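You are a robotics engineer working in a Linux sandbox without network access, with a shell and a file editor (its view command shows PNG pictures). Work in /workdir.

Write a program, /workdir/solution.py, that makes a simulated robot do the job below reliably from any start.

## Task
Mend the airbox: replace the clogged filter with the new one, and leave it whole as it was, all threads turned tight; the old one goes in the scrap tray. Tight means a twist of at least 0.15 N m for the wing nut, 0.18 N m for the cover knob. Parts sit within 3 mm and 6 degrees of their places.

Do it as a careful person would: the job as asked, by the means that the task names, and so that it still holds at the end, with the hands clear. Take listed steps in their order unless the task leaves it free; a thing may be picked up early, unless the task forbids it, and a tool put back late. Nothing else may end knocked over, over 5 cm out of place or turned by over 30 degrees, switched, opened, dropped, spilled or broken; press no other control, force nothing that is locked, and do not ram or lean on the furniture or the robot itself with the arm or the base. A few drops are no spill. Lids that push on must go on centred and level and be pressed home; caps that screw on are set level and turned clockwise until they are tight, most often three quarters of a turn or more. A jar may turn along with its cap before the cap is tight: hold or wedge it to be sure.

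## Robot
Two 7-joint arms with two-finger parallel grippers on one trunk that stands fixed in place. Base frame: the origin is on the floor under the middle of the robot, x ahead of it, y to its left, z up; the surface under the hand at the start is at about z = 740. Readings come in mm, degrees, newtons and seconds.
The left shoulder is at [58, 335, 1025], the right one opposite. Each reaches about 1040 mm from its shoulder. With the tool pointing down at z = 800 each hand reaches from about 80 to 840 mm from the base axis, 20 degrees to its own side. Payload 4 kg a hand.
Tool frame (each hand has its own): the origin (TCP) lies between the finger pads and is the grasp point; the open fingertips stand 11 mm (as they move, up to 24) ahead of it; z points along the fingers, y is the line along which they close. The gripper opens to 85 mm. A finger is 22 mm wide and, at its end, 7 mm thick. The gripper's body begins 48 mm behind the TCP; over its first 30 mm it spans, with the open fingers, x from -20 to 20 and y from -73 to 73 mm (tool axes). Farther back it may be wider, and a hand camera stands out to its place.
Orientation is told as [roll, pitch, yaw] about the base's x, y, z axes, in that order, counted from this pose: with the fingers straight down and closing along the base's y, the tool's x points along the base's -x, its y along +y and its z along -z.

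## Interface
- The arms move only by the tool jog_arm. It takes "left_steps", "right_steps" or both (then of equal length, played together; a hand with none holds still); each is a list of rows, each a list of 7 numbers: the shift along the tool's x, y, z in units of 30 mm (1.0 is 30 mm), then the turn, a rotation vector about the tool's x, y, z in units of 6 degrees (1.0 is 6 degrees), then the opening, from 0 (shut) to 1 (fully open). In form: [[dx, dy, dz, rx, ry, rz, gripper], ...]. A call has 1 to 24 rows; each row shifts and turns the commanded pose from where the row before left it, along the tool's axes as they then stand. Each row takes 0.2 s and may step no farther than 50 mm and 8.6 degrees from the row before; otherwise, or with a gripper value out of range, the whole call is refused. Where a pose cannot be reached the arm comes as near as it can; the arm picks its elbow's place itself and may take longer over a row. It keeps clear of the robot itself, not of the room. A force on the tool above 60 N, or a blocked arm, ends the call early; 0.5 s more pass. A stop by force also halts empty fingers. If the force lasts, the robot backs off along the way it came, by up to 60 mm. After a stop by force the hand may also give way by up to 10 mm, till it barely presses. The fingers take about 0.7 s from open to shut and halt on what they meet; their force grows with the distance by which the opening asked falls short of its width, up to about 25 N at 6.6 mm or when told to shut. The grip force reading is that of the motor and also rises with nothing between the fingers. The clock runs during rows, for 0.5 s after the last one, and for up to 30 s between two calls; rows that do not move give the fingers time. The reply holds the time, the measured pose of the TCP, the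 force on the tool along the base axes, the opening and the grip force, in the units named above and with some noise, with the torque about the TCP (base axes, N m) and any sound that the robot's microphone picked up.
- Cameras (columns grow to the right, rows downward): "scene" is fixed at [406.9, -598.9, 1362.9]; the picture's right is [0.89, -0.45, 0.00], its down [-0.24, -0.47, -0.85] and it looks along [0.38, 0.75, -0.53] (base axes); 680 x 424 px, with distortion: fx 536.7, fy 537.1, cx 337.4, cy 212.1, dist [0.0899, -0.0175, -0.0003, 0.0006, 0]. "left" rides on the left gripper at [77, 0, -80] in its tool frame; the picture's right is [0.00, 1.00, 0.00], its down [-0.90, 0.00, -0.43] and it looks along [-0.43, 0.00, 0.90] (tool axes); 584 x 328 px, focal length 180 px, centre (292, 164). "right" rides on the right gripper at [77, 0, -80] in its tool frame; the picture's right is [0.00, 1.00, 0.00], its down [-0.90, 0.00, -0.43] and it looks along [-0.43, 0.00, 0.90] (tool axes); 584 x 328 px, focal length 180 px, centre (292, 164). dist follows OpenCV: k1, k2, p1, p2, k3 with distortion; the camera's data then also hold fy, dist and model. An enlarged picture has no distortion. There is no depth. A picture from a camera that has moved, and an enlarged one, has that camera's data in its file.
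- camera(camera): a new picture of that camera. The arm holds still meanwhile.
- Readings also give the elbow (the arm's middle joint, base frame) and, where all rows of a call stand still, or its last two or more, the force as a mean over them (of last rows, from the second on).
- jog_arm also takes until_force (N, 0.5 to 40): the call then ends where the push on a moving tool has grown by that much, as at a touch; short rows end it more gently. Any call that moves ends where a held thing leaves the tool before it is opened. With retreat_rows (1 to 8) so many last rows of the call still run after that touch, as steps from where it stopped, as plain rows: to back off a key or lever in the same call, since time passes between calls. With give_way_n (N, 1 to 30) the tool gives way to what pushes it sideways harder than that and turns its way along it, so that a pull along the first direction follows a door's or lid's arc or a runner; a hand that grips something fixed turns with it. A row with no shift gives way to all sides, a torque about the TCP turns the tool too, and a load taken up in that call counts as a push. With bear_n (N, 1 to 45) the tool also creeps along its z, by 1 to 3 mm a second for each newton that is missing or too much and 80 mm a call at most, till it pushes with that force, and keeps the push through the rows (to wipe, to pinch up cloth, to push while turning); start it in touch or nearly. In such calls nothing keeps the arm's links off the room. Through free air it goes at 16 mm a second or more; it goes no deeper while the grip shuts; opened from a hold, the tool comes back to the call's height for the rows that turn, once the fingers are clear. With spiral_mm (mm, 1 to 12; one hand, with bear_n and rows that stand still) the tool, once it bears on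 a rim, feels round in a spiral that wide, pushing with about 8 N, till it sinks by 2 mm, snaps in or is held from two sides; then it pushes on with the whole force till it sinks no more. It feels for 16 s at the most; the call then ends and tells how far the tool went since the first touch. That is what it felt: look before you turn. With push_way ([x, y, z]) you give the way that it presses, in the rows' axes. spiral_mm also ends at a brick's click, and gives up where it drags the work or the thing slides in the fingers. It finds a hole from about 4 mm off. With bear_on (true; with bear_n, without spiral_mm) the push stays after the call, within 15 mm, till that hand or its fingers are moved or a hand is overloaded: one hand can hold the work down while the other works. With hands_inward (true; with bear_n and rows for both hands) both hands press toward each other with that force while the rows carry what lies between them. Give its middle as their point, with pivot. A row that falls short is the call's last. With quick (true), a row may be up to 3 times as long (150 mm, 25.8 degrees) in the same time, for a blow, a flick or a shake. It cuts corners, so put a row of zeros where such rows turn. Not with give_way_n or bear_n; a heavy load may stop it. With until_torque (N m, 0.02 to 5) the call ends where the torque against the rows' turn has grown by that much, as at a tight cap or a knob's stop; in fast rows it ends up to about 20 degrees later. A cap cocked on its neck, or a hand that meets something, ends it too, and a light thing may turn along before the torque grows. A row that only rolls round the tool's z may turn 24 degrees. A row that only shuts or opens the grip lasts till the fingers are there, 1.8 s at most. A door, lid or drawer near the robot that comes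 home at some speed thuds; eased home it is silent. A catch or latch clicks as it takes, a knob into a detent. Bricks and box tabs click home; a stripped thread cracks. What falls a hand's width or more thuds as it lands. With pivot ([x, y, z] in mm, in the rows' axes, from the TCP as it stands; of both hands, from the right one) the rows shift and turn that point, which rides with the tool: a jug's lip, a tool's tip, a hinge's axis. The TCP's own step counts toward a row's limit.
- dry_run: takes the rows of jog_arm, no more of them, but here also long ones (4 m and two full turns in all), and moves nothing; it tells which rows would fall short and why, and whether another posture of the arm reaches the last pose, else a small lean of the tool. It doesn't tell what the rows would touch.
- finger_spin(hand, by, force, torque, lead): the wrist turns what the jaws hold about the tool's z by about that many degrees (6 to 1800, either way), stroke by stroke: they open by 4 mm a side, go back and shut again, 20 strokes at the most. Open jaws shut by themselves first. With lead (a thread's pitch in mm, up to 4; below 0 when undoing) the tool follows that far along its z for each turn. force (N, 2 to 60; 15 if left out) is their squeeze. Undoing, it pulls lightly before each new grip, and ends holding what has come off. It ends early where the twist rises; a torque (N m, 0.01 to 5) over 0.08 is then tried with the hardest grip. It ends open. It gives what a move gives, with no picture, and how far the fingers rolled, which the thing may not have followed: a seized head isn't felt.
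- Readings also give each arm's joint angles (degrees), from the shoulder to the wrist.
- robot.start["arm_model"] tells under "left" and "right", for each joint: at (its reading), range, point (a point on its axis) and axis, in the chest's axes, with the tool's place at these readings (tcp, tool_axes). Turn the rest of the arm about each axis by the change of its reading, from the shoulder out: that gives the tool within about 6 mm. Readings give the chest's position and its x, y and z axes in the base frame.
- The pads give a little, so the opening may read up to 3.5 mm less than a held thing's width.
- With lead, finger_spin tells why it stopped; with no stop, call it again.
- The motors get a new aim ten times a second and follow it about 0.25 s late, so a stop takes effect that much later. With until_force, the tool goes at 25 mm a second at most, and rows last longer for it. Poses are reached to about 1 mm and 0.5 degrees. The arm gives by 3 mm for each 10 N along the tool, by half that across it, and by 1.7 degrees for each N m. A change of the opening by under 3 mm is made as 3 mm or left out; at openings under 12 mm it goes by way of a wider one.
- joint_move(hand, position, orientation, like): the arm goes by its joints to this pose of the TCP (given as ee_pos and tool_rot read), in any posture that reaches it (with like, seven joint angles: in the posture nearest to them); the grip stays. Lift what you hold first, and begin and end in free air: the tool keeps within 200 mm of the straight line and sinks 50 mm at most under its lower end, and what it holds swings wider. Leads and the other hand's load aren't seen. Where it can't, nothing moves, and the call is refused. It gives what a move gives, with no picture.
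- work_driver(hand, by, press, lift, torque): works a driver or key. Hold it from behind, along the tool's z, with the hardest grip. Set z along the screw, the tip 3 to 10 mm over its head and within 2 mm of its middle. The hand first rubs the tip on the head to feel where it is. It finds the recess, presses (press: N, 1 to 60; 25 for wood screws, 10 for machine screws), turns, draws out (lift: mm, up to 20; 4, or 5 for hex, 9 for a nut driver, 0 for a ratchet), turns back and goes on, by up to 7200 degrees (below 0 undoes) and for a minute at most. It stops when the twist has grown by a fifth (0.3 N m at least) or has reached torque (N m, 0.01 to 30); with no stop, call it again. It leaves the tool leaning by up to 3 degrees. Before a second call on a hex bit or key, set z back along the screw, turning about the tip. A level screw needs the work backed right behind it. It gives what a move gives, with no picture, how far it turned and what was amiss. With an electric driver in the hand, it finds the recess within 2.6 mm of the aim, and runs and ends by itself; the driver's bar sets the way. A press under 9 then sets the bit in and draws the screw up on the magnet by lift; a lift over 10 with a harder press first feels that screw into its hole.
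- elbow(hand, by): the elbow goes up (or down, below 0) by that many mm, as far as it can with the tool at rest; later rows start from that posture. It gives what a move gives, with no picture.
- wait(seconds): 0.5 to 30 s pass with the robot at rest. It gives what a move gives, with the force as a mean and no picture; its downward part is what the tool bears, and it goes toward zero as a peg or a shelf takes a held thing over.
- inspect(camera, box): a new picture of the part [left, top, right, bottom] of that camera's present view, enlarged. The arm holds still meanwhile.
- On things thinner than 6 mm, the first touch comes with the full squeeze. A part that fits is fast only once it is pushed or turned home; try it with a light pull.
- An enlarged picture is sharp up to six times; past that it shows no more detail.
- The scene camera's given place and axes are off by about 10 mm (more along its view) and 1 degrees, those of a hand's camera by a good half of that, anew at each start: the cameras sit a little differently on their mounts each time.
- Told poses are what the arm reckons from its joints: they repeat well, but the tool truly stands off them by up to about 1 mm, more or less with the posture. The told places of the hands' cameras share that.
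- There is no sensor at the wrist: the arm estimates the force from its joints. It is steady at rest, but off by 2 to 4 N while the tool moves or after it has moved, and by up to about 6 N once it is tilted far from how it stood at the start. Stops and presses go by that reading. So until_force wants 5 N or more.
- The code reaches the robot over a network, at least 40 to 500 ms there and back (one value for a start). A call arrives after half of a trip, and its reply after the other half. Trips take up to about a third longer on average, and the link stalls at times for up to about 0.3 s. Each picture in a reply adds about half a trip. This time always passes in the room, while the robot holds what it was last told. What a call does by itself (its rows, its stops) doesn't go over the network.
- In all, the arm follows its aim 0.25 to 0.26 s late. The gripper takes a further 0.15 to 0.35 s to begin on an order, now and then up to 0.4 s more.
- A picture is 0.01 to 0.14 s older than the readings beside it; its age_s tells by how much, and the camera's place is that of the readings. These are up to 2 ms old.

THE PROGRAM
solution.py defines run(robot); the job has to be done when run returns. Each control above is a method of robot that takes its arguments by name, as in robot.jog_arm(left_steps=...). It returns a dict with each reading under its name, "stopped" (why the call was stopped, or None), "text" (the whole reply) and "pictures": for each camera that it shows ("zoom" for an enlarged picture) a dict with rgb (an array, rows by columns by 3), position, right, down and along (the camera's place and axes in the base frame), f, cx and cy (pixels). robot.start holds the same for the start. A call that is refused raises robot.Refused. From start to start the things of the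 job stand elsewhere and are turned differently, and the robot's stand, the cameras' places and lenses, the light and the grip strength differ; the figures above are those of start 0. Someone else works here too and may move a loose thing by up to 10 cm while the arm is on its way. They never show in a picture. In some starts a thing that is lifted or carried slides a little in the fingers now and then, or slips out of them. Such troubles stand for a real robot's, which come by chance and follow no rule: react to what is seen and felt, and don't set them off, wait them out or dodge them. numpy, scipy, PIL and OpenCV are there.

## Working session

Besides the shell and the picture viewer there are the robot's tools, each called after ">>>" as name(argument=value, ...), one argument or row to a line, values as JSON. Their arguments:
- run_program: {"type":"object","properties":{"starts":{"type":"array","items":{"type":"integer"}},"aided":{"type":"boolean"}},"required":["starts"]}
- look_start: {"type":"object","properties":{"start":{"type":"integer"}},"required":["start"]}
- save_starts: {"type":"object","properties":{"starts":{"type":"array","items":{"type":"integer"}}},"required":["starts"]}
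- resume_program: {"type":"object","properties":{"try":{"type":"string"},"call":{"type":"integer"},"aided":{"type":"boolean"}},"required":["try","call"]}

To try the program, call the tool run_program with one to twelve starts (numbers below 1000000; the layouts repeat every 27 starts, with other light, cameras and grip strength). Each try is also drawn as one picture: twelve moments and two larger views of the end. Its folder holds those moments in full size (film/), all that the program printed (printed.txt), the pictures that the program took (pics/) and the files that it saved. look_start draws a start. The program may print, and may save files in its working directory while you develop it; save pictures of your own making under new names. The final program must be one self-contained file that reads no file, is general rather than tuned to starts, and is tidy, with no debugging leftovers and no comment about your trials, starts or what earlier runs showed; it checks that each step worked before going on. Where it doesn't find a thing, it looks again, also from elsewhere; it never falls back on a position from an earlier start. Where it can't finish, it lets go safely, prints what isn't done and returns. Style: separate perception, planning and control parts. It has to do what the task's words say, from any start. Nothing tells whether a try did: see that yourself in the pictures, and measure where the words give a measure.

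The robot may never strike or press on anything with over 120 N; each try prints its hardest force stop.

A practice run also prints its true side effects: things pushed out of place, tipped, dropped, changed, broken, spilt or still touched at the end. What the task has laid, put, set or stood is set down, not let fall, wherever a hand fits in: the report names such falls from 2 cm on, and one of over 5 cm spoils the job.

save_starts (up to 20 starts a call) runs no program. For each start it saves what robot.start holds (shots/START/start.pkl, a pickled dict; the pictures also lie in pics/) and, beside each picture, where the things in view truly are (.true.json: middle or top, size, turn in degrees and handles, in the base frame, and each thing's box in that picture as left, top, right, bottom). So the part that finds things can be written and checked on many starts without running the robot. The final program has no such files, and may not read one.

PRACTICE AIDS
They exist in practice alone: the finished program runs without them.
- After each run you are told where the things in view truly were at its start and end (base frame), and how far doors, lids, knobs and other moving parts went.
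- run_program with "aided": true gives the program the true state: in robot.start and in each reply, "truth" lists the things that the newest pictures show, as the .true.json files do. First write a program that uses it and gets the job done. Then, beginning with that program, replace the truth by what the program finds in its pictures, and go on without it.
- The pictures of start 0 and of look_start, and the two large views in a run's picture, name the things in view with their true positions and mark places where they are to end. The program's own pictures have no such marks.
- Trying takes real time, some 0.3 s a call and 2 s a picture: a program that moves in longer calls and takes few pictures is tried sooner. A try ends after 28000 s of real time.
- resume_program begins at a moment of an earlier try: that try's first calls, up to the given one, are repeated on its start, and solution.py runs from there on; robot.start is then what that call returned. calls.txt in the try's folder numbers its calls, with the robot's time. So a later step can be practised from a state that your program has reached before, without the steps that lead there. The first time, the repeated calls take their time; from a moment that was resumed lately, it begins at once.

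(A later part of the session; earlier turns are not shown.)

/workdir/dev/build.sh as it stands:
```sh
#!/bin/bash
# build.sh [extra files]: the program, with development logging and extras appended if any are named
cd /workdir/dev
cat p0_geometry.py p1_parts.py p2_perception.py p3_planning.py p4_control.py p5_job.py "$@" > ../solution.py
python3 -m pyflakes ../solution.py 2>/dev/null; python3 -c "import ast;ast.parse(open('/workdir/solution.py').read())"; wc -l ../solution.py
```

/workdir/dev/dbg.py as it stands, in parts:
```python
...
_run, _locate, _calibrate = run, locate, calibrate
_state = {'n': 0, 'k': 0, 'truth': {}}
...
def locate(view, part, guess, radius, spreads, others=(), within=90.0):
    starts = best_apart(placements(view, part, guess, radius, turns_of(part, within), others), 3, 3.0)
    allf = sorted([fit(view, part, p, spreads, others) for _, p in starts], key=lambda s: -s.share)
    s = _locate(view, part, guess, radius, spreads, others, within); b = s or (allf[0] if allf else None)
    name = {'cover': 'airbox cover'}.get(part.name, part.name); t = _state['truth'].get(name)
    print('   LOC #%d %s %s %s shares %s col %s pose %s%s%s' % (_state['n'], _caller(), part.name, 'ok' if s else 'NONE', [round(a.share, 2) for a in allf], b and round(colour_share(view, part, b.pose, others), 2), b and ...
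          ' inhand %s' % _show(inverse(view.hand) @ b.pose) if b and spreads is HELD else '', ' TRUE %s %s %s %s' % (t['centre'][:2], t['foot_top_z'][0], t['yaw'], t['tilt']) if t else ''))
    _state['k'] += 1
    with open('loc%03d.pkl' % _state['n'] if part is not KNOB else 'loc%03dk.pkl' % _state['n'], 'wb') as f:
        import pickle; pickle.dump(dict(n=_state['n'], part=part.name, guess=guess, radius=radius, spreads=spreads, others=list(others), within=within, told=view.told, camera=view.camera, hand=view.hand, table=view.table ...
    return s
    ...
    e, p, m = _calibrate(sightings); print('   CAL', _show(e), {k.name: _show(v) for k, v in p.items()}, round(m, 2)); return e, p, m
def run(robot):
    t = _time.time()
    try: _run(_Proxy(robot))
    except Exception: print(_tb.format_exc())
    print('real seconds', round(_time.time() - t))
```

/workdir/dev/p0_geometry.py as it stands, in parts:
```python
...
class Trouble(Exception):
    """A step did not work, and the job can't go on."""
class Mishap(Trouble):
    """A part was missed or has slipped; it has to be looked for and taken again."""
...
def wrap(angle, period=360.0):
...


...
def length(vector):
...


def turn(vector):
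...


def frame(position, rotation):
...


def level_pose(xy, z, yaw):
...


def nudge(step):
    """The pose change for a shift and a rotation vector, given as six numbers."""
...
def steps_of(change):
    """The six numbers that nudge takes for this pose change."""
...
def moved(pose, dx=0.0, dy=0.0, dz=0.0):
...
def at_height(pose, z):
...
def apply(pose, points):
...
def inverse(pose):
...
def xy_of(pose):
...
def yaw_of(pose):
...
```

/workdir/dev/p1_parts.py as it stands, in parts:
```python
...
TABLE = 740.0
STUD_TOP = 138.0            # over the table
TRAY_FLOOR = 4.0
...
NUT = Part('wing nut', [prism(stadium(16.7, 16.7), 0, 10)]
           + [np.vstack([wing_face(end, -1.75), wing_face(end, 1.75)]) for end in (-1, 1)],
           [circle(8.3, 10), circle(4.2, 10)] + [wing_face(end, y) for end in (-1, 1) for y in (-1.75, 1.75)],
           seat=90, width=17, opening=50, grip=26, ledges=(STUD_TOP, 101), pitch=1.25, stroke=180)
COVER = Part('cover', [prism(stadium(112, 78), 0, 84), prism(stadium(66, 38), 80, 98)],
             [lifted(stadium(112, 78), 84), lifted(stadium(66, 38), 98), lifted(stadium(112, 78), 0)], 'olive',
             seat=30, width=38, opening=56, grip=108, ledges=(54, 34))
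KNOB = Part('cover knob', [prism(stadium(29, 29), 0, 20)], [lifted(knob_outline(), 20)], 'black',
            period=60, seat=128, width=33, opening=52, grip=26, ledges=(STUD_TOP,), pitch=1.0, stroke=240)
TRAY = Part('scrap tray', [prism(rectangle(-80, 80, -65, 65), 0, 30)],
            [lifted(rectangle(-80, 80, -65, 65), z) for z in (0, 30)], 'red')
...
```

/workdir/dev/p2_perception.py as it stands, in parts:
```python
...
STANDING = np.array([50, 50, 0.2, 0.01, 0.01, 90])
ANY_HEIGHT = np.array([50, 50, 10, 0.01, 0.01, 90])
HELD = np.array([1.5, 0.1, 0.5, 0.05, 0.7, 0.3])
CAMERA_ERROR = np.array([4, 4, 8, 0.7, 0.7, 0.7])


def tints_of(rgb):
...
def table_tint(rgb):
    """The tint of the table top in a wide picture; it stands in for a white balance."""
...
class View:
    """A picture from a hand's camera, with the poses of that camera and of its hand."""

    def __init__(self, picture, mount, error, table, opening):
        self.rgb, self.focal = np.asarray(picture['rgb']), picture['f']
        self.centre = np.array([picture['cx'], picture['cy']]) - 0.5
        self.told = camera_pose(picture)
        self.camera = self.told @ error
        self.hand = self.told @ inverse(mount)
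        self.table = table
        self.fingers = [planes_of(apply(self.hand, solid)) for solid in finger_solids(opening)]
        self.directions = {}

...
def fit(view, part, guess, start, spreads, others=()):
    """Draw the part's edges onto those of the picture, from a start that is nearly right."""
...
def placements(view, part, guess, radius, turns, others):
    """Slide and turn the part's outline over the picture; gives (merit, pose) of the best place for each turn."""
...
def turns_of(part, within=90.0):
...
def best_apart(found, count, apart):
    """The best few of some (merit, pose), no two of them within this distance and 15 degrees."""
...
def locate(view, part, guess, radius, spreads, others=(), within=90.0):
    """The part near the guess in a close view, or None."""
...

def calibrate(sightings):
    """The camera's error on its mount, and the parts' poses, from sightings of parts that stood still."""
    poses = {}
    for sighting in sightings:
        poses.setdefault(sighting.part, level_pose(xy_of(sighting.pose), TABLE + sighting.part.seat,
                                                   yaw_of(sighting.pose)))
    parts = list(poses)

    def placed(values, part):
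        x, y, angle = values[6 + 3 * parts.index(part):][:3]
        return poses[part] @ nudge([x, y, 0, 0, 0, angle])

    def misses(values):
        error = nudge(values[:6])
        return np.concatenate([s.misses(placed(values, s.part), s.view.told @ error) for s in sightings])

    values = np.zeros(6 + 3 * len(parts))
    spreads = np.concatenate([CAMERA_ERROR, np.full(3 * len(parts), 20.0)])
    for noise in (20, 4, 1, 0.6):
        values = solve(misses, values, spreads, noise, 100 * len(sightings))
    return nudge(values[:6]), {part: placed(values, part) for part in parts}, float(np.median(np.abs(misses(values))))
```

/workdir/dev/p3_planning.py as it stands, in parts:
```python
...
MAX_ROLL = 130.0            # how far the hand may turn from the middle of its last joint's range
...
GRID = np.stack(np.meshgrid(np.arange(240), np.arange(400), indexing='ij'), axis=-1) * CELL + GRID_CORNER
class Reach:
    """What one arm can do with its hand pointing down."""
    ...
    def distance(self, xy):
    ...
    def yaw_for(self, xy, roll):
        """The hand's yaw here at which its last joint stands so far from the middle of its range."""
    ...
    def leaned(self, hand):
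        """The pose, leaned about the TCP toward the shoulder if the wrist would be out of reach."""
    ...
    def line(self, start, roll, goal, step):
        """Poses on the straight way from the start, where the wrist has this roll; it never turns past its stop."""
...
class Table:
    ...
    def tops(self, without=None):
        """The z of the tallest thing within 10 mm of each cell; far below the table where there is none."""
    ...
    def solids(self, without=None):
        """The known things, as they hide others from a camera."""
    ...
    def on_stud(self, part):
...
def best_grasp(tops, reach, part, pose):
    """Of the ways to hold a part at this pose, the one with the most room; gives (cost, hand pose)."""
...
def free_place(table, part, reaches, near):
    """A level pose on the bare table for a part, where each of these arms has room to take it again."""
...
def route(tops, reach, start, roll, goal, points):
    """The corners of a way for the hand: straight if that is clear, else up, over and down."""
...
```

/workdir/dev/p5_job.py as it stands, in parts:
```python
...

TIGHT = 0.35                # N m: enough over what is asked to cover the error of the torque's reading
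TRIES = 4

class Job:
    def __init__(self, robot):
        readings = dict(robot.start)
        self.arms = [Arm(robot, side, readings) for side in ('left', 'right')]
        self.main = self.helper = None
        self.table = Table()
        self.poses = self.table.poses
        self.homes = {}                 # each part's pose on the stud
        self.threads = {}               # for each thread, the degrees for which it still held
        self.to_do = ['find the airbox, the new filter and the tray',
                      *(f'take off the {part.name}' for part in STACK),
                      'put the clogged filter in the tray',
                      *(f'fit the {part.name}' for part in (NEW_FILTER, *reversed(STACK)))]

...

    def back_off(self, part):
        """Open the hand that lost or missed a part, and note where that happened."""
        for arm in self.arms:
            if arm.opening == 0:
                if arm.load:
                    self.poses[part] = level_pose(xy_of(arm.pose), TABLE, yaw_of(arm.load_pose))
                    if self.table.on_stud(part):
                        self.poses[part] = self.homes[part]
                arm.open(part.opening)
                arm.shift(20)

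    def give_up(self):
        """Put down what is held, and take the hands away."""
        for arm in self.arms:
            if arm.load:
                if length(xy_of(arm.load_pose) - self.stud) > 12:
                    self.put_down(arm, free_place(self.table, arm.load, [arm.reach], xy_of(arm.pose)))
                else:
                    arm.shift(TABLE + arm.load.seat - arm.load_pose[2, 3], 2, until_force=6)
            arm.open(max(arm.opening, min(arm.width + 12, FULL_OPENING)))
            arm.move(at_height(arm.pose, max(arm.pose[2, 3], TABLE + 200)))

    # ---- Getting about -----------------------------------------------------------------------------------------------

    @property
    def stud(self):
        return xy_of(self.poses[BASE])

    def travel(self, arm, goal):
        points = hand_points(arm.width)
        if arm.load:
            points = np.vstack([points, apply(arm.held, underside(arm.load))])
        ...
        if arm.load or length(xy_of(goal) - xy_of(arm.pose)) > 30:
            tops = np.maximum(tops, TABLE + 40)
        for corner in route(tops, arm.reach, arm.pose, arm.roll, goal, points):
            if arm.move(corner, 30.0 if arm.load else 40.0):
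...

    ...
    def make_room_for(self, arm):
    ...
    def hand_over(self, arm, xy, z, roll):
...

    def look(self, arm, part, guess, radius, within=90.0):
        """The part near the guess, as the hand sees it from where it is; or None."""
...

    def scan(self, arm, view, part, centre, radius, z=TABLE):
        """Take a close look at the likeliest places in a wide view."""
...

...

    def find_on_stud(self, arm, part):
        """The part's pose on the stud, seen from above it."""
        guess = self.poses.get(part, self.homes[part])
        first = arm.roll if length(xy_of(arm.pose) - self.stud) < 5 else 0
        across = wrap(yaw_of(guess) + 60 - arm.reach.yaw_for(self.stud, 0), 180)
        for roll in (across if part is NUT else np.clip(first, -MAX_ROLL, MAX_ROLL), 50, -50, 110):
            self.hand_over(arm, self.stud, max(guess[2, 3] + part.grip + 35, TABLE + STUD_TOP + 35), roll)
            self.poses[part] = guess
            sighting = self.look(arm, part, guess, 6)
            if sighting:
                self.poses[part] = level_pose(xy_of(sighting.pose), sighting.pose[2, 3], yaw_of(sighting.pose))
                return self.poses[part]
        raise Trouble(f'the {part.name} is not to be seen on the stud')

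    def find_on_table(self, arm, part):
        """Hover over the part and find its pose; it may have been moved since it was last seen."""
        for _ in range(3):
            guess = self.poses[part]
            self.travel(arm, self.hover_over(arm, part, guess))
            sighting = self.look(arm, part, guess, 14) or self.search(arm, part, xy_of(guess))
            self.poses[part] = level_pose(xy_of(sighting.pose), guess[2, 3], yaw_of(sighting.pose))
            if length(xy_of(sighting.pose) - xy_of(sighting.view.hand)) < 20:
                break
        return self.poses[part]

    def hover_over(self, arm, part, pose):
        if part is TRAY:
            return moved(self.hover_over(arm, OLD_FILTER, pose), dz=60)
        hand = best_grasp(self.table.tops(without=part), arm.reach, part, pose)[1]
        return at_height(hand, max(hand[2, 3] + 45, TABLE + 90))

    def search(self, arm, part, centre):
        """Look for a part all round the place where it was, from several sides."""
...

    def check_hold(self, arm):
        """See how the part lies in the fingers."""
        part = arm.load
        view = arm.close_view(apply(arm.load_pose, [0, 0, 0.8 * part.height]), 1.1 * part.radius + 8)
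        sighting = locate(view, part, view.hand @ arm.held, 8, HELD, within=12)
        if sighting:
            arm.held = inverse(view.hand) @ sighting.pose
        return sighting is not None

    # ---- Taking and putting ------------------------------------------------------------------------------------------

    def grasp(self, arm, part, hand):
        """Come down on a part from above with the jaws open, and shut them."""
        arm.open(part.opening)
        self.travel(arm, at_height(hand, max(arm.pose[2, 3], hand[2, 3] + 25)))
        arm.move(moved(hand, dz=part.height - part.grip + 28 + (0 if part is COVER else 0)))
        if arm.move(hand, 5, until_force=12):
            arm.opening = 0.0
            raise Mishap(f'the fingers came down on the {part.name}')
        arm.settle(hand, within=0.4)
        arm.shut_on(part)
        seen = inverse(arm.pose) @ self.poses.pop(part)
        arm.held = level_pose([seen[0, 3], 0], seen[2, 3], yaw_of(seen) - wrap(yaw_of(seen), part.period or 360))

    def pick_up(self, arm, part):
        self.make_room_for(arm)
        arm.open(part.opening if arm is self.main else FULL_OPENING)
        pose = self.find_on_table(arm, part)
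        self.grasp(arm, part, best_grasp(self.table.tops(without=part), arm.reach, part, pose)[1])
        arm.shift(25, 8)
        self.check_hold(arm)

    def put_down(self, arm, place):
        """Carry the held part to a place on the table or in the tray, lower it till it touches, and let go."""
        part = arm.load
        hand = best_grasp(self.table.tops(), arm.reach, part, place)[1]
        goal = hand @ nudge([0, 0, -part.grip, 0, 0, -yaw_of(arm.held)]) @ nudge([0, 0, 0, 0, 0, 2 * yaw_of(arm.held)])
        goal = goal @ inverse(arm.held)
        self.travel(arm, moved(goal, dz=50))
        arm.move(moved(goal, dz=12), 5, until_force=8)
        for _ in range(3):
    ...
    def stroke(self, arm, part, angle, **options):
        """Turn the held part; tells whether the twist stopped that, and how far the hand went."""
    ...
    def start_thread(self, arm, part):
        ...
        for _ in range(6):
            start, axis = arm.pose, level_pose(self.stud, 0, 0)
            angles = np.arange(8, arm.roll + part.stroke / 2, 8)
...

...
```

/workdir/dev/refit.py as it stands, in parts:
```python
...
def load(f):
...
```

```bash
cd /workdir/dev; python3 - <<'EOF'
s=open('p2_perception.py').read()
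s=s.replace('''CAMERA_ERROR = np.array([4, 4, 8, 0.7, 0.7, 0.7])
''','''CAMERA_ERROR = np.array([4, 4, 8, 0.7, 0.7, 0.7])
CAMERA_MOUNT = frame([-76.9, 0, 80.2], turn([0, -25.5, 0]) @ [[0, 1, 0], [1, 0, 0], [0, 0, -1]])
''')
s=s.replace("def __init__(self, picture, mount, error, table, opening):","def __init__(self, picture, error, table, opening):")
s=s.replace("self.told @ inverse(mount)","self.told @ inverse(CAMERA_MOUNT)")
open('p2_perception.py','w').write(s)
EOF
cat > p4_control.py <<'EOF'
# ======================================================================================================================
# Control
# ======================================================================================================================

FULL_OPENING = 85.0
TO_TOOL = np.array([-1 / 30, 1 / 30, -1 / 30, -1 / 6, 1 / 6, -1 / 6])   # from steps in the hand's frame to a row


class Arm:
    """One arm with its gripper and its camera."""

    def __init__(self, robot, side, readings):
        self.robot, self.side, self.readings = robot, side, readings
        self.sign = 1 if side == 'left' else -1
        self.reach = Reach(np.array(readings['chest position']) + [58, 335 * self.sign, 0])
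        self.opening = FULL_OPENING
        self.load = None                # the part that it holds
        self.held = np.eye(4)           # that part's pose in the hand's frame
        self.offsets = []               # of the hand's place by its camera from its place by the readings
        self.camera_error = np.eye(4)
        self.tint = None
        view = self.wide_view()
        self.tint, self.focal, self.size = table_tint(view.rgb), view.focal, np.array(view.rgb.shape[1::-1])
        self.aim = self.pose            # where it has been told to be

    # ---- Readings ----------------------------------------------------------------------------------------------------

    def reading(self, name):
        return self.readings[f'{self.side}_{name}']

    @property
    def pose(self):
        return frame(self.reading('ee_pos') + np.median(self.offsets, axis=0),
                     Rotation.from_euler('xyz', self.reading('tool_rot'), degrees=True).as_matrix())

    @property
    def load_pose(self):
        return self.pose @ self.held

    @property
    def load_height(self):
        return self.load_pose[2, 3] - TABLE

    @property
    def roll(self):
        """How far the hand is turned from the middle of its range; the last joint tells which way round."""
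        joint = -self.sign * self.reading('joint angles')[6]
        return joint + wrap(self.reach.roll(self.aim) - joint)

    @property
    def width(self):
        return self.reading('gripper_width')

    def twist(self):
        """The torque about the upright against a clockwise turn, read at rest."""
        self.send([], rest=3)
        return self.reading('moment')[2]

    def wide_view(self):
        return self.view_of(self.robot.camera(camera=self.side)['pictures'][self.side])

    def close_view(self, point, radius):
        """An enlarged picture of what lies within this radius of a point."""
        local = apply(inverse(self.pose @ CAMERA_MOUNT @ self.camera_error), point)
        depth = max(local[2], 30.0)
        half = np.clip(self.focal * radius / depth / self.size[1], 1 / 12, 1 / 2) * self.size
        middle = np.clip(self.size / 2 + self.focal * local[:2] / depth, half, self.size - half)
        box = [int(round(edge)) for edge in (*(middle - half), *(middle + half))]
        return self.view_of(self.robot.inspect(camera=self.side, box=box)['pictures']['zoom'])

    def view_of(self, picture):
        view = View(picture, self.camera_error, self.tint, self.width)
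        self.offsets.append(np.clip(view.hand[:3, 3] - self.reading('ee_pos'), -2, 2))
        return view

    # ---- Moves; each tells whether a touch ended it ------------------------------------------------------------------

    def send(self, steps, rest=0, **options):
        """Play steps, given in the hand's frame, and some rows of rest."""
        steps = [*steps, *np.zeros((rest, 6))]
        for first in range(0, len(steps), 24):
            rows = [[*map(float, step * TO_TOOL), self.opening / FULL_OPENING] for step in steps[first:first + 24]]
            reply = self.robot.jog_arm(**{f'{self.side}_steps': rows}, **options)
            self.readings.update(reply)
            for step in steps[first:first + 24]:
                self.aim = self.aim @ nudge(step)
            if reply['stopped'] or 'bear_n' in options:
                self.aim = self.pose
            if self.load and self.width < self.load.width - 6:
                raise Mishap(f'the {self.load.name} left the fingers')
            if reply['stopped']:
                return True
        return False

    def play(self, poses, **options):
        poses = [self.aim, *poses]
        return self.send([steps_of(inverse(a) @ b) for a, b in zip(poses, poses[1:])], **options)

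    def move(self, goal, step=35.0, **options):
        return self.play(self.reach.line(self.aim, self.roll, goal, step), **options)

    def shift(self, dz, step=20.0, **options):
        return self.move(moved(self.aim, dz=dz), step, **options)

    def spun(self, angle, rate):
        """The poses of a turn about the hand's own axis, anticlockwise from above, by so many degrees a row."""
        count = max(1, math.ceil(abs(angle) / rate))
        return [self.aim @ nudge([0, 0, 0, 0, 0, angle * row / count]) for row in range(1, count + 1)]

    def settle(self, goal, within, point=(0, 0, 0)):
        """Trim the hand's position until this point of it is where it would be at the goal."""
        for _ in range(4):
            miss = apply(self.reach.leaned(goal), point) - apply(self.pose, point)
            if length(miss[:2]) < within and abs(miss[2]) < 1.0:
                break
            self.move(moved(self.aim, *(0.6 * miss)), rest=1)
        if length(miss) > 5:
            raise Trouble(f'the {self.side} arm cannot get to where it is needed')

    def lower(self, height, step):
        """Lower the held part to this height over the table; tells whether it came to rest on something before."""
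        while True:
            before = self.load_height
            if not self.shift(TABLE + height - (self.aim @ self.held)[2, 3], step, until_force=7):
                return False
            if before - self.load_height < 1.0:
                return True

    # ---- The grip ----------------------------------------------------------------------------------------------------

    def open(self, opening):
        self.load = None
        if abs(opening - self.opening) > 1:
            self.opening = opening
            self.send([], rest=2)

    def shut_on(self, part):
        self.opening = 0.0
        self.send([], rest=2)
        if not -4.5 < self.width - part.width < 2.0:
            raise Mishap(f'the fingers missed the {part.name}')
        self.load = part


EOF
python3 - <<'EOF'
s=open('/workdir/dev/p5_job.py').read()
def sub(a,b,new):
    global s
    i=s.index(a); j=s.index(b,i) if b else len(s)
    s=s[:i]+new+s[j:]
sub('TIGHT = 0.35','class Job','''TIGHT = 0.30                # N m: enough over what is asked to cover the error of the torque's reading
TRIES = 5


''')
s=s.replace("self.threads = {}               # for each thread, the degrees for which it still held",
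"self.threads = {}               # for each thread, the degrees through which it held when it was undone\n        self.slack = 0.0                # the degrees through which the thread in hand is sure to run free")
sub('    def back_off(self','    # ---- Getting about','''    def back_off(self, part):
        """Open the hand that lost or missed a part, and note where that happened."""
        for arm in self.arms:
            if arm.opening == 0:
                if arm.load:
                    self.poses[part] = level_pose(xy_of(arm.pose), TABLE, yaw_of(arm.load_pose))
                arm.open(part.opening)
                arm.shift(20)

    def give_up(self):
        """Put down what is held, and take the hands away."""
        for arm in self.arms:
            if arm.load and length(xy_of(arm.load_pose) - self.stud) > 12:
                self.put_down(arm, free_place(self.table, arm.load, [arm.reach], xy_of(arm.pose)))
            elif arm.load:
                arm.lower(arm.load.seat - 5, 2)
                arm.open(arm.load.opening)
            elif arm.opening == 0:
                arm.open(FULL_OPENING)
            arm.move(at_height(arm.aim, max(arm.aim[2, 3], TABLE + 200)))

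''')
s=s.replace("route(tops, arm.reach, arm.pose, arm.roll, goal, points)","route(tops, arm.reach, arm.aim, arm.roll, goal, points)")
s=s.replace("tops = np.maximum(tops, TABLE + 40)","tops = np.maximum(tops, TABLE + 50)")
s=s.replace("arm.move(at_height(arm.pose, max(arm.pose[2, 3], TABLE + 200)))","arm.move(at_height(arm.aim, max(arm.aim[2, 3], TABLE + 200)))")
sub('    def look(self','    def scan(','''    def look(self, arm, part, guess, radius):
        """The part near the guess, as the hand sees it from where it is; or None."""
        view = arm.close_view(apply(guess, [0, 0, 0.8 * part.height]), 1.1 * part.radius + radius)
        sighting = locate(view, part, guess, radius, ANY_HEIGHT, self.table.solids(without=part))
        return sighting if sighting and abs(sighting.pose[2, 3] - guess[2, 3]) < 20 else None

''')
sub('    def find_on_stud(','    def hover_over(','''    def find_on_stud(self, arm, part):
        """The part's pose on the stud, seen from above it."""
        guess = self.poses.setdefault(part, self.homes[part])
        aslant = wrap(yaw_of(guess) + 60 - arm.reach.yaw_for(self.stud, 0), 180)
        as_it_is = np.clip(arm.roll, -MAX_ROLL, MAX_ROLL) if length(xy_of(arm.pose) - self.stud) < 5 else 0
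        for roll in (aslant if part is NUT else as_it_is, 50, -50, 110):
            self.hand_over(arm, self.stud, TABLE + max(part.seat + part.grip, STUD_TOP) + 35, roll)
            for height in (part.seat, *(ledge for ledge in part.ledges if ledge > part.seat + 12)):
                sighting = self.look(arm, part, at_height(guess, TABLE + height), 6)
                if sighting:
                    self.poses[part] = sighting.pose
                    return sighting.pose
        raise Trouble(f'the {part.name} is not to be seen on the stud')

    def find_on_table(self, arm, part):
        """Hover over the part and find its pose; it may have been moved since it was last seen."""
        for _ in range(3):
            guess = self.poses[part]
            self.travel(arm, self.hover_over(arm, part, guess))
            sighting = self.look(arm, part, guess, 14) or self.search(arm, part, xy_of(guess))
            if arm is self.main and abs(sighting.pose[2, 3] - guess[2, 3]) < 3:
                sighting = fit(sighting.view, part, at_height(sighting.pose, guess[2, 3]), sighting.pose, STANDING,
                               self.table.solids(without=part))
            self.poses[part] = level_pose(xy_of(sighting.pose), guess[2, 3], yaw_of(sighting.pose))
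            if length(xy_of(sighting.pose) - xy_of(sighting.view.hand)) < 20:
                break
        return self.poses[part]

''')
sub('    def check_hold(','def run(robot)','''    def check_hold(self, arm):
        """See how the part lies in the fingers; only the main hand's camera is known well enough for that."""
        part = arm.load
        if arm is self.main:
            view = arm.close_view(apply(arm.load_pose, [0, 0, 0.8 * part.height]), 1.1 * part.radius + 8)
            swing = 36 if part is NUT else 0            # the pads hold it by its round hub
            sighting = locate(view, part, view.hand @ arm.held, 8, HELD + [0, 0, 0, 0, 0, swing], within=swing)
            if sighting:
                arm.held = inverse(view.hand) @ sighting.pose

    # ---- Taking and putting ------------------------------------------------------------------------------------------

    def grasp(self, arm, part, hand):
        """Come down on a part from above with the jaws open, and shut them."""
        self.travel(arm, at_height(hand, max(arm.aim[2, 3], hand[2, 3] + 25)))
        arm.move(moved(hand, dz=part.height - part.grip + 28))
        if arm.move(hand, 5, until_force=12):
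            arm.shift(30)
            raise Mishap(f'the fingers came down on the {part.name}')
        arm.settle(hand, 0.6)
        arm.shut_on(part)
        seen = inverse(arm.pose) @ self.poses[part]
        squared = yaw_of(seen) - wrap(yaw_of(seen), part.period or 1)
        arm.held = level_pose([seen[0, 3], 0], seen[2, 3], squared)

    def pick_up(self, arm, part):
        self.make_room_for(arm)
        arm.open(part.opening if arm is self.main else FULL_OPENING)
        pose = self.find_on_table(arm, part)
        self.grasp(arm, part, best_grasp(self.table.tops(without=part), arm.reach, part, pose)[1])
        del self.poses[part]
        arm.shift(25, 8)
        self.check_hold(arm)

    def put_down(self, arm, place):
        """Carry the held part to a place on the table or in the tray, lower it till it touches, and let go."""
        part, height = arm.load, place[2, 3] - TABLE
        hand = best_grasp(self.table.tops(), arm.reach, part, place)[1]
        goal = level_pose(xy_of(place), place[2, 3], yaw_of(hand) + yaw_of(arm.held)) @ inverse(arm.held)
        self.travel(arm, moved(goal, dz=60))
        if not arm.lower(height + 12, 5):
            arm.lower(height - 12, 1.2)
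        if arm.load_height > height + 12:
            raise Trouble(f'the {part.name} does not come to rest where it should')
        self.poses[part] = level_pose(xy_of(arm.load_pose), place[2, 3], yaw_of(arm.load_pose))
        arm.open(part.opening)
        arm.move(at_height(arm.aim, max(arm.aim[2, 3] + 45, TABLE + 90)))

    def take_off(self, part):
        """Take a part off the stud, unscrewing it if it is threaded, and hold it over the stud."""
        arm = self.main
        self.make_room_for(arm)
        arm.open(part.opening)
        pose = self.find_on_stud(arm, part)
        if part.pitch:
            self.unscrew(arm, part)
        else:
            self.grasp(arm, part, best_grasp(np.zeros(GRID.shape[:2]), arm.reach, part, pose)[1])
        del self.poses[part]
        if arm.shift(STUD_TOP + 10 - arm.load_height, 5, until_force=15):
            raise Trouble(f'the {part.name} does not come off the stud')
        self.check_hold(arm)

    def set_aside(self, part):
        if part in self.poses and not self.table.on_stud(part):
            self.find_on_table(self.main, part)
            return
        self.take_off(part)
        near = self.stud + [0, 60 * self.main.sign]
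        self.put_down(self.main, free_place(self.table, part, [self.main.reach], near))

    def scrap(self, part):
        carrier = min(self.arms, key=lambda arm: max(arm.reach.distance(xy_of(self.poses[TRAY])), 690)
                      + (arm is self.helper))
        if carrier is self.main:
            self.find_on_table(carrier, TRAY)
        if part not in self.poses or self.table.on_stud(part):
            self.take_off(part)
            if carrier is self.helper:
                self.put_down(self.main, free_place(self.table, part, [self.main.reach, carrier.reach], self.stud))
                self.make_room_for(carrier)
                self.find_on_table(carrier, TRAY)
        if not carrier.load:
            self.pick_up(carrier, part)
        self.put_down(carrier, moved(self.poses[TRAY], dz=TRAY_FLOOR))

    def bring_near(self, part):
        """Put a part that the main hand could not take upright at a place where it can."""
        xy = xy_of(self.poses[part])
        if self.main.reach.distance(xy) > 690:
            arm = min(self.arms, key=lambda arm: arm.reach.distance(xy))
            self.pick_up(arm, part)
            self.put_down(arm, free_place(self.table, part, [arm.reach, self.main.reach], self.stud))

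    def mount(self, part):
        """Put a part on the stud and see that it is home. One that has fallen onto the stud is put on afresh."""
        arm = self.main
        if self.table.on_stud(part):
            self.take_off(part)
        else:
            self.bring_near(part)
            self.pick_up(arm, part)
        self.lower_onto_stud(arm, part)
        if part.pitch:
            self.start_thread(arm, part)
            self.screw_down(arm, part)
        else:
            self.let_go_on_stud(arm, part)
        arm.shift(30)
        off = inverse(self.homes[part]) @ self.find_on_stud(arm, part)
        if length(off[:2, 3]) > 3 or abs(off[2, 3]) > 3:
            raise Mishap(f'the {part.name} is not home')

    def let_go_on_stud(self, arm, part):
        self.poses[part] = level_pose(self.stud, arm.load_pose[2, 3], yaw_of(arm.load_pose))
        arm.open(part.opening)

    def lower_onto_stud(self, arm, part):
        """Lower the held part down the stud; where it catches on a ledge, feel round for the way."""
        turns = np.arange(0, 360, 360 if part is COVER else 15 if part.pitch or not part.period else part.period)
        home = min((self.homes[part] @ nudge([0, 0, 0, 0, 0, angle]) for angle in turns),
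                   key=lambda pose: abs(arm.reach.roll(pose @ inverse(arm.held)) - part.stroke / 2))

        def hand_at(height):
            return at_height(home, TABLE + height) @ inverse(arm.held)

        self.travel(arm, hand_at(STUD_TOP + 10))
        self.check_hold(arm)
        arm.move(hand_at(STUD_TOP + 10))
        rest = part.seat + part.pitch * (self.threads.get(part, 0) + part.stroke / 2) / 360
        for ledge in part.ledges:
            if not arm.lower(ledge + 4, 4):
                arm.settle(hand_at(ledge + 4), 0.3, arm.held[:3, 3])
            if arm.lower(ledge - 9, 1) and arm.load_height > rest + 1.5:
                arm.send([], rest=2, bear_n=8, spiral_mm=3)
        if arm.load_height > rest + 6:
            arm.lower(rest + 4, 4)
        if arm.load_height > rest + 1:
            arm.lower(rest - 8, 1)
        if arm.load_height > rest + 3:
            raise Trouble(f'the {part.name} does not go down the stud')

    # ---- Threads -----------------------------------------------------------------------------------------------------

    def hand_on_stud(self, arm, part, roll):
        """The hold on a threaded part at which the wrist's roll is nearest to this."""
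        pose = self.poses[part]
        off = wrap(arm.reach.yaw_for(self.stud, roll) - yaw_of(pose), part.period)
        options = [roll - off + step for step in (0, part.period, -part.period)]
        roll = next(option for option in options if abs(option) <= MAX_ROLL)
        return level_pose(self.stud, pose[2, 3] + part.grip, arm.reach.yaw_for(self.stud, roll))

    def regrip(self, arm, part, roll, turned):
        """Let go of a part that has been turned so far on its thread, turn the wrist back and take it again."""
        self.poses[part] = level_pose(self.stud, self.poses[part][2, 3] + part.pitch * turned / 360,
                                      yaw_of(arm.load_pose))
        hand = self.hand_on_stud(arm, part, roll)
        arm.open(part.opening)
        arm.play(arm.spun(arm.reach.roll(hand) - arm.roll, 20) + [hand], rest=1)
        arm.settle(hand, 0.8)
        arm.shut_on(part)
        arm.held = inverse(hand) @ self.poses[part]

    @staticmethod
    def lifts_off(arm):
        """Try the held part with a light pull."""
        z = arm.pose[2, 3]
        arm.move(at_height(arm.aim, z + 4), rest=2)
        return arm.pose[2, 3] - z > 2.7

    def unscrew(self, arm, part):
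        self.grasp(arm, part, self.hand_on_stud(arm, part, -part.stroke / 2))
        total = 0
        while total < 15 * 360:
            angle = part.stroke / 2 - arm.roll
            arm.play(arm.spun(angle, 20 if total else 6))
            if self.lifts_off(arm):
                self.threads.setdefault(part, total)
                return
            total += angle
            self.regrip(arm, part, -part.stroke / 2, angle)
        raise Trouble(f'the {part.name} does not come off its thread')

    def start_thread(self, arm, part):
        """Turn the part about the stud under a light push until it no longer lifts off."""
        for _ in range(6):
            start, axis = arm.pose, frame(arm.load_pose[:3, 3], np.eye(3))
            arm.play([moved(axis @ nudge([0, 0, 0, 0, 0, -a]) @ inverse(axis) @ start, dz=-1.5 - part.pitch * a / 360)
                      for a in np.arange(8, arm.roll + part.stroke / 2, 8)])
            if not self.lifts_off(arm):
                self.slack = self.threads[part] - 1.5 * part.stroke
                self.poses[part] = level_pose(self.stud, TABLE + part.seat + part.pitch * self.threads[part] / 360, 0)
                return
            arm.play(arm.spun(part.stroke / 2 - arm.roll, 20))
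            arm.lower(arm.load_height - 12, 1)
        raise Trouble(f'the {part.name} does not take its thread')

    def screw_down(self, arm, part):
        """Run the part down its thread, fast as far as that is sure to be free, then slowly till it is tight."""
        turned = 0
        for _ in range(round(15 * 360 / part.stroke)):
            self.regrip(arm, part, part.stroke / 2, turned)
            start = arm.roll
            if self.slack > part.stroke:
                arm.play(arm.spun(-part.stroke / 2 - start, 20), until_torque=0.5)
            elif self.tighten(arm, part):
                return
            turned = arm.roll - start
            self.slack += turned
        raise Trouble(f'the {part.name} does not come tight')

    def tighten(self, arm, part):
        """One slow stroke. The twist that counts is what goes away when the jaws open."""
        while arm.roll > 5 - part.stroke / 2:
            arm.play(arm.spun(max(-part.stroke / 2 - arm.roll, -40), 2), until_torque=0.35)
            twist = arm.twist()
            if twist > TIGHT:
                self.poses[part] = level_pose(self.stud, self.poses[part][2, 3], yaw_of(arm.load_pose))
                arm.open(part.opening)
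                return twist - arm.twist() > TIGHT
        return False


''')
open('/workdir/dev/p5_job.py','w').write(s)

s=open('/workdir/dev/dbg.py').read()
s=s.replace("""    starts = best_apart(placements(view, part, guess, radius, turns_of(part, within), others), 3, 3.0)
    allf = sorted([fit(view, part, p, spreads, others) for _, p in starts], key=lambda s: -s.share)
    s = _locate(view, part, guess, radius, spreads, others, within); b = s or (allf[0] if allf else None)
""","""    s = _locate(view, part, guess, radius, spreads, others, within); allf = _state['allf'][:3]; b = s or (allf[0] if allf else None)
""")
s=s.replace("def calibrate(sightings):","""_fits_near, _send = fits_near, Arm.send
def fits_near(*a): _state['allf'] = _fits_near(*a); return _state['allf']
def send(self, *a, **k):
    try: return _send(self, *a, **k)
    finally:
        d = self.pose[:3, 3] - self.aim[:3, 3]; r = steps_of(inverse(self.aim) @ self.pose)[3:]
        print('   ~ off', d.round(1).tolist(), r.round(1).tolist(), ('h %.1f' % self.load_height) if self.load else '')
Arm.send = send
def calibrate(sightings):""")
s=s.replace("if b and spreads is HELD","if b and spreads[0] < 10")
s=s.replace("'loc%03d.pkl' % _state['n'] if part is not KNOB else 'loc%03dk.pkl' % _state['n']","'loc%04d%s.pkl' % (_state['n'], 'k' * (part is KNOB))")
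open('/workdir/dev/dbg.py','w').write(s)
EOF
cat > pr.sh <<'EOF'
#!/bin/bash
# pr.sh RUN : condensed log
cat /workdir/runs/$1*/printed.txt | python3 -c "
import sys,re
t=sys.stdin.read()
t=re.sub(r'\[\"(left|right) joints allow[^\n]*','',t)
t=re.sub(r' *\n   ~ off',' ~',t)
t=re.sub(r'-?0\.0([],])',r'0\1',t).replace(', ',',')
t=re.sub(r'stopped in (row \d+) \([a-z ]+\): ',r'\1 ',t)
for a in ('; the commanded pose is now the measured one',\"'until_\",' by the amount asked','set_aside>','survey>','scrap>','mount>'): t=t.replace(a,'')
t=t.replace('>move ',' ')
t=re.sub(r'the force on the tool changed[^~\n]*','force ',t)
t=re.sub(r' j7 -?\d+','',t)
print(t)"
EOF
./build.sh dbg.py
```

```text
1360 ../solution.py
```

```bash
cd /workdir/dev; python3 - <<'EOF'
s=open('p5_job.py').read()
s=s.replace("start, axis = arm.pose, frame(arm.load_pose[:3, 3], np.eye(3))","start, axis = arm.pose, level_pose(self.stud, 0, 0)")
s=s.replace("""            if self.slack > part.stroke:
                arm.play(arm.spun(-part.stroke / 2 - start, 20), until_torque=0.5)
            elif self.tighten(arm, part):
                return
""","""            if self.slack < part.stroke:
                if self.tighten(arm, part):
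                    return
            elif arm.play(arm.spun(-part.stroke / 2 - start, 20), until_torque=0.5):
                self.slack = 0
""")
open('p5_job.py','w').write(s)
EOF
./build.sh dbg.py
```

```text
1361 ../solution.py
```

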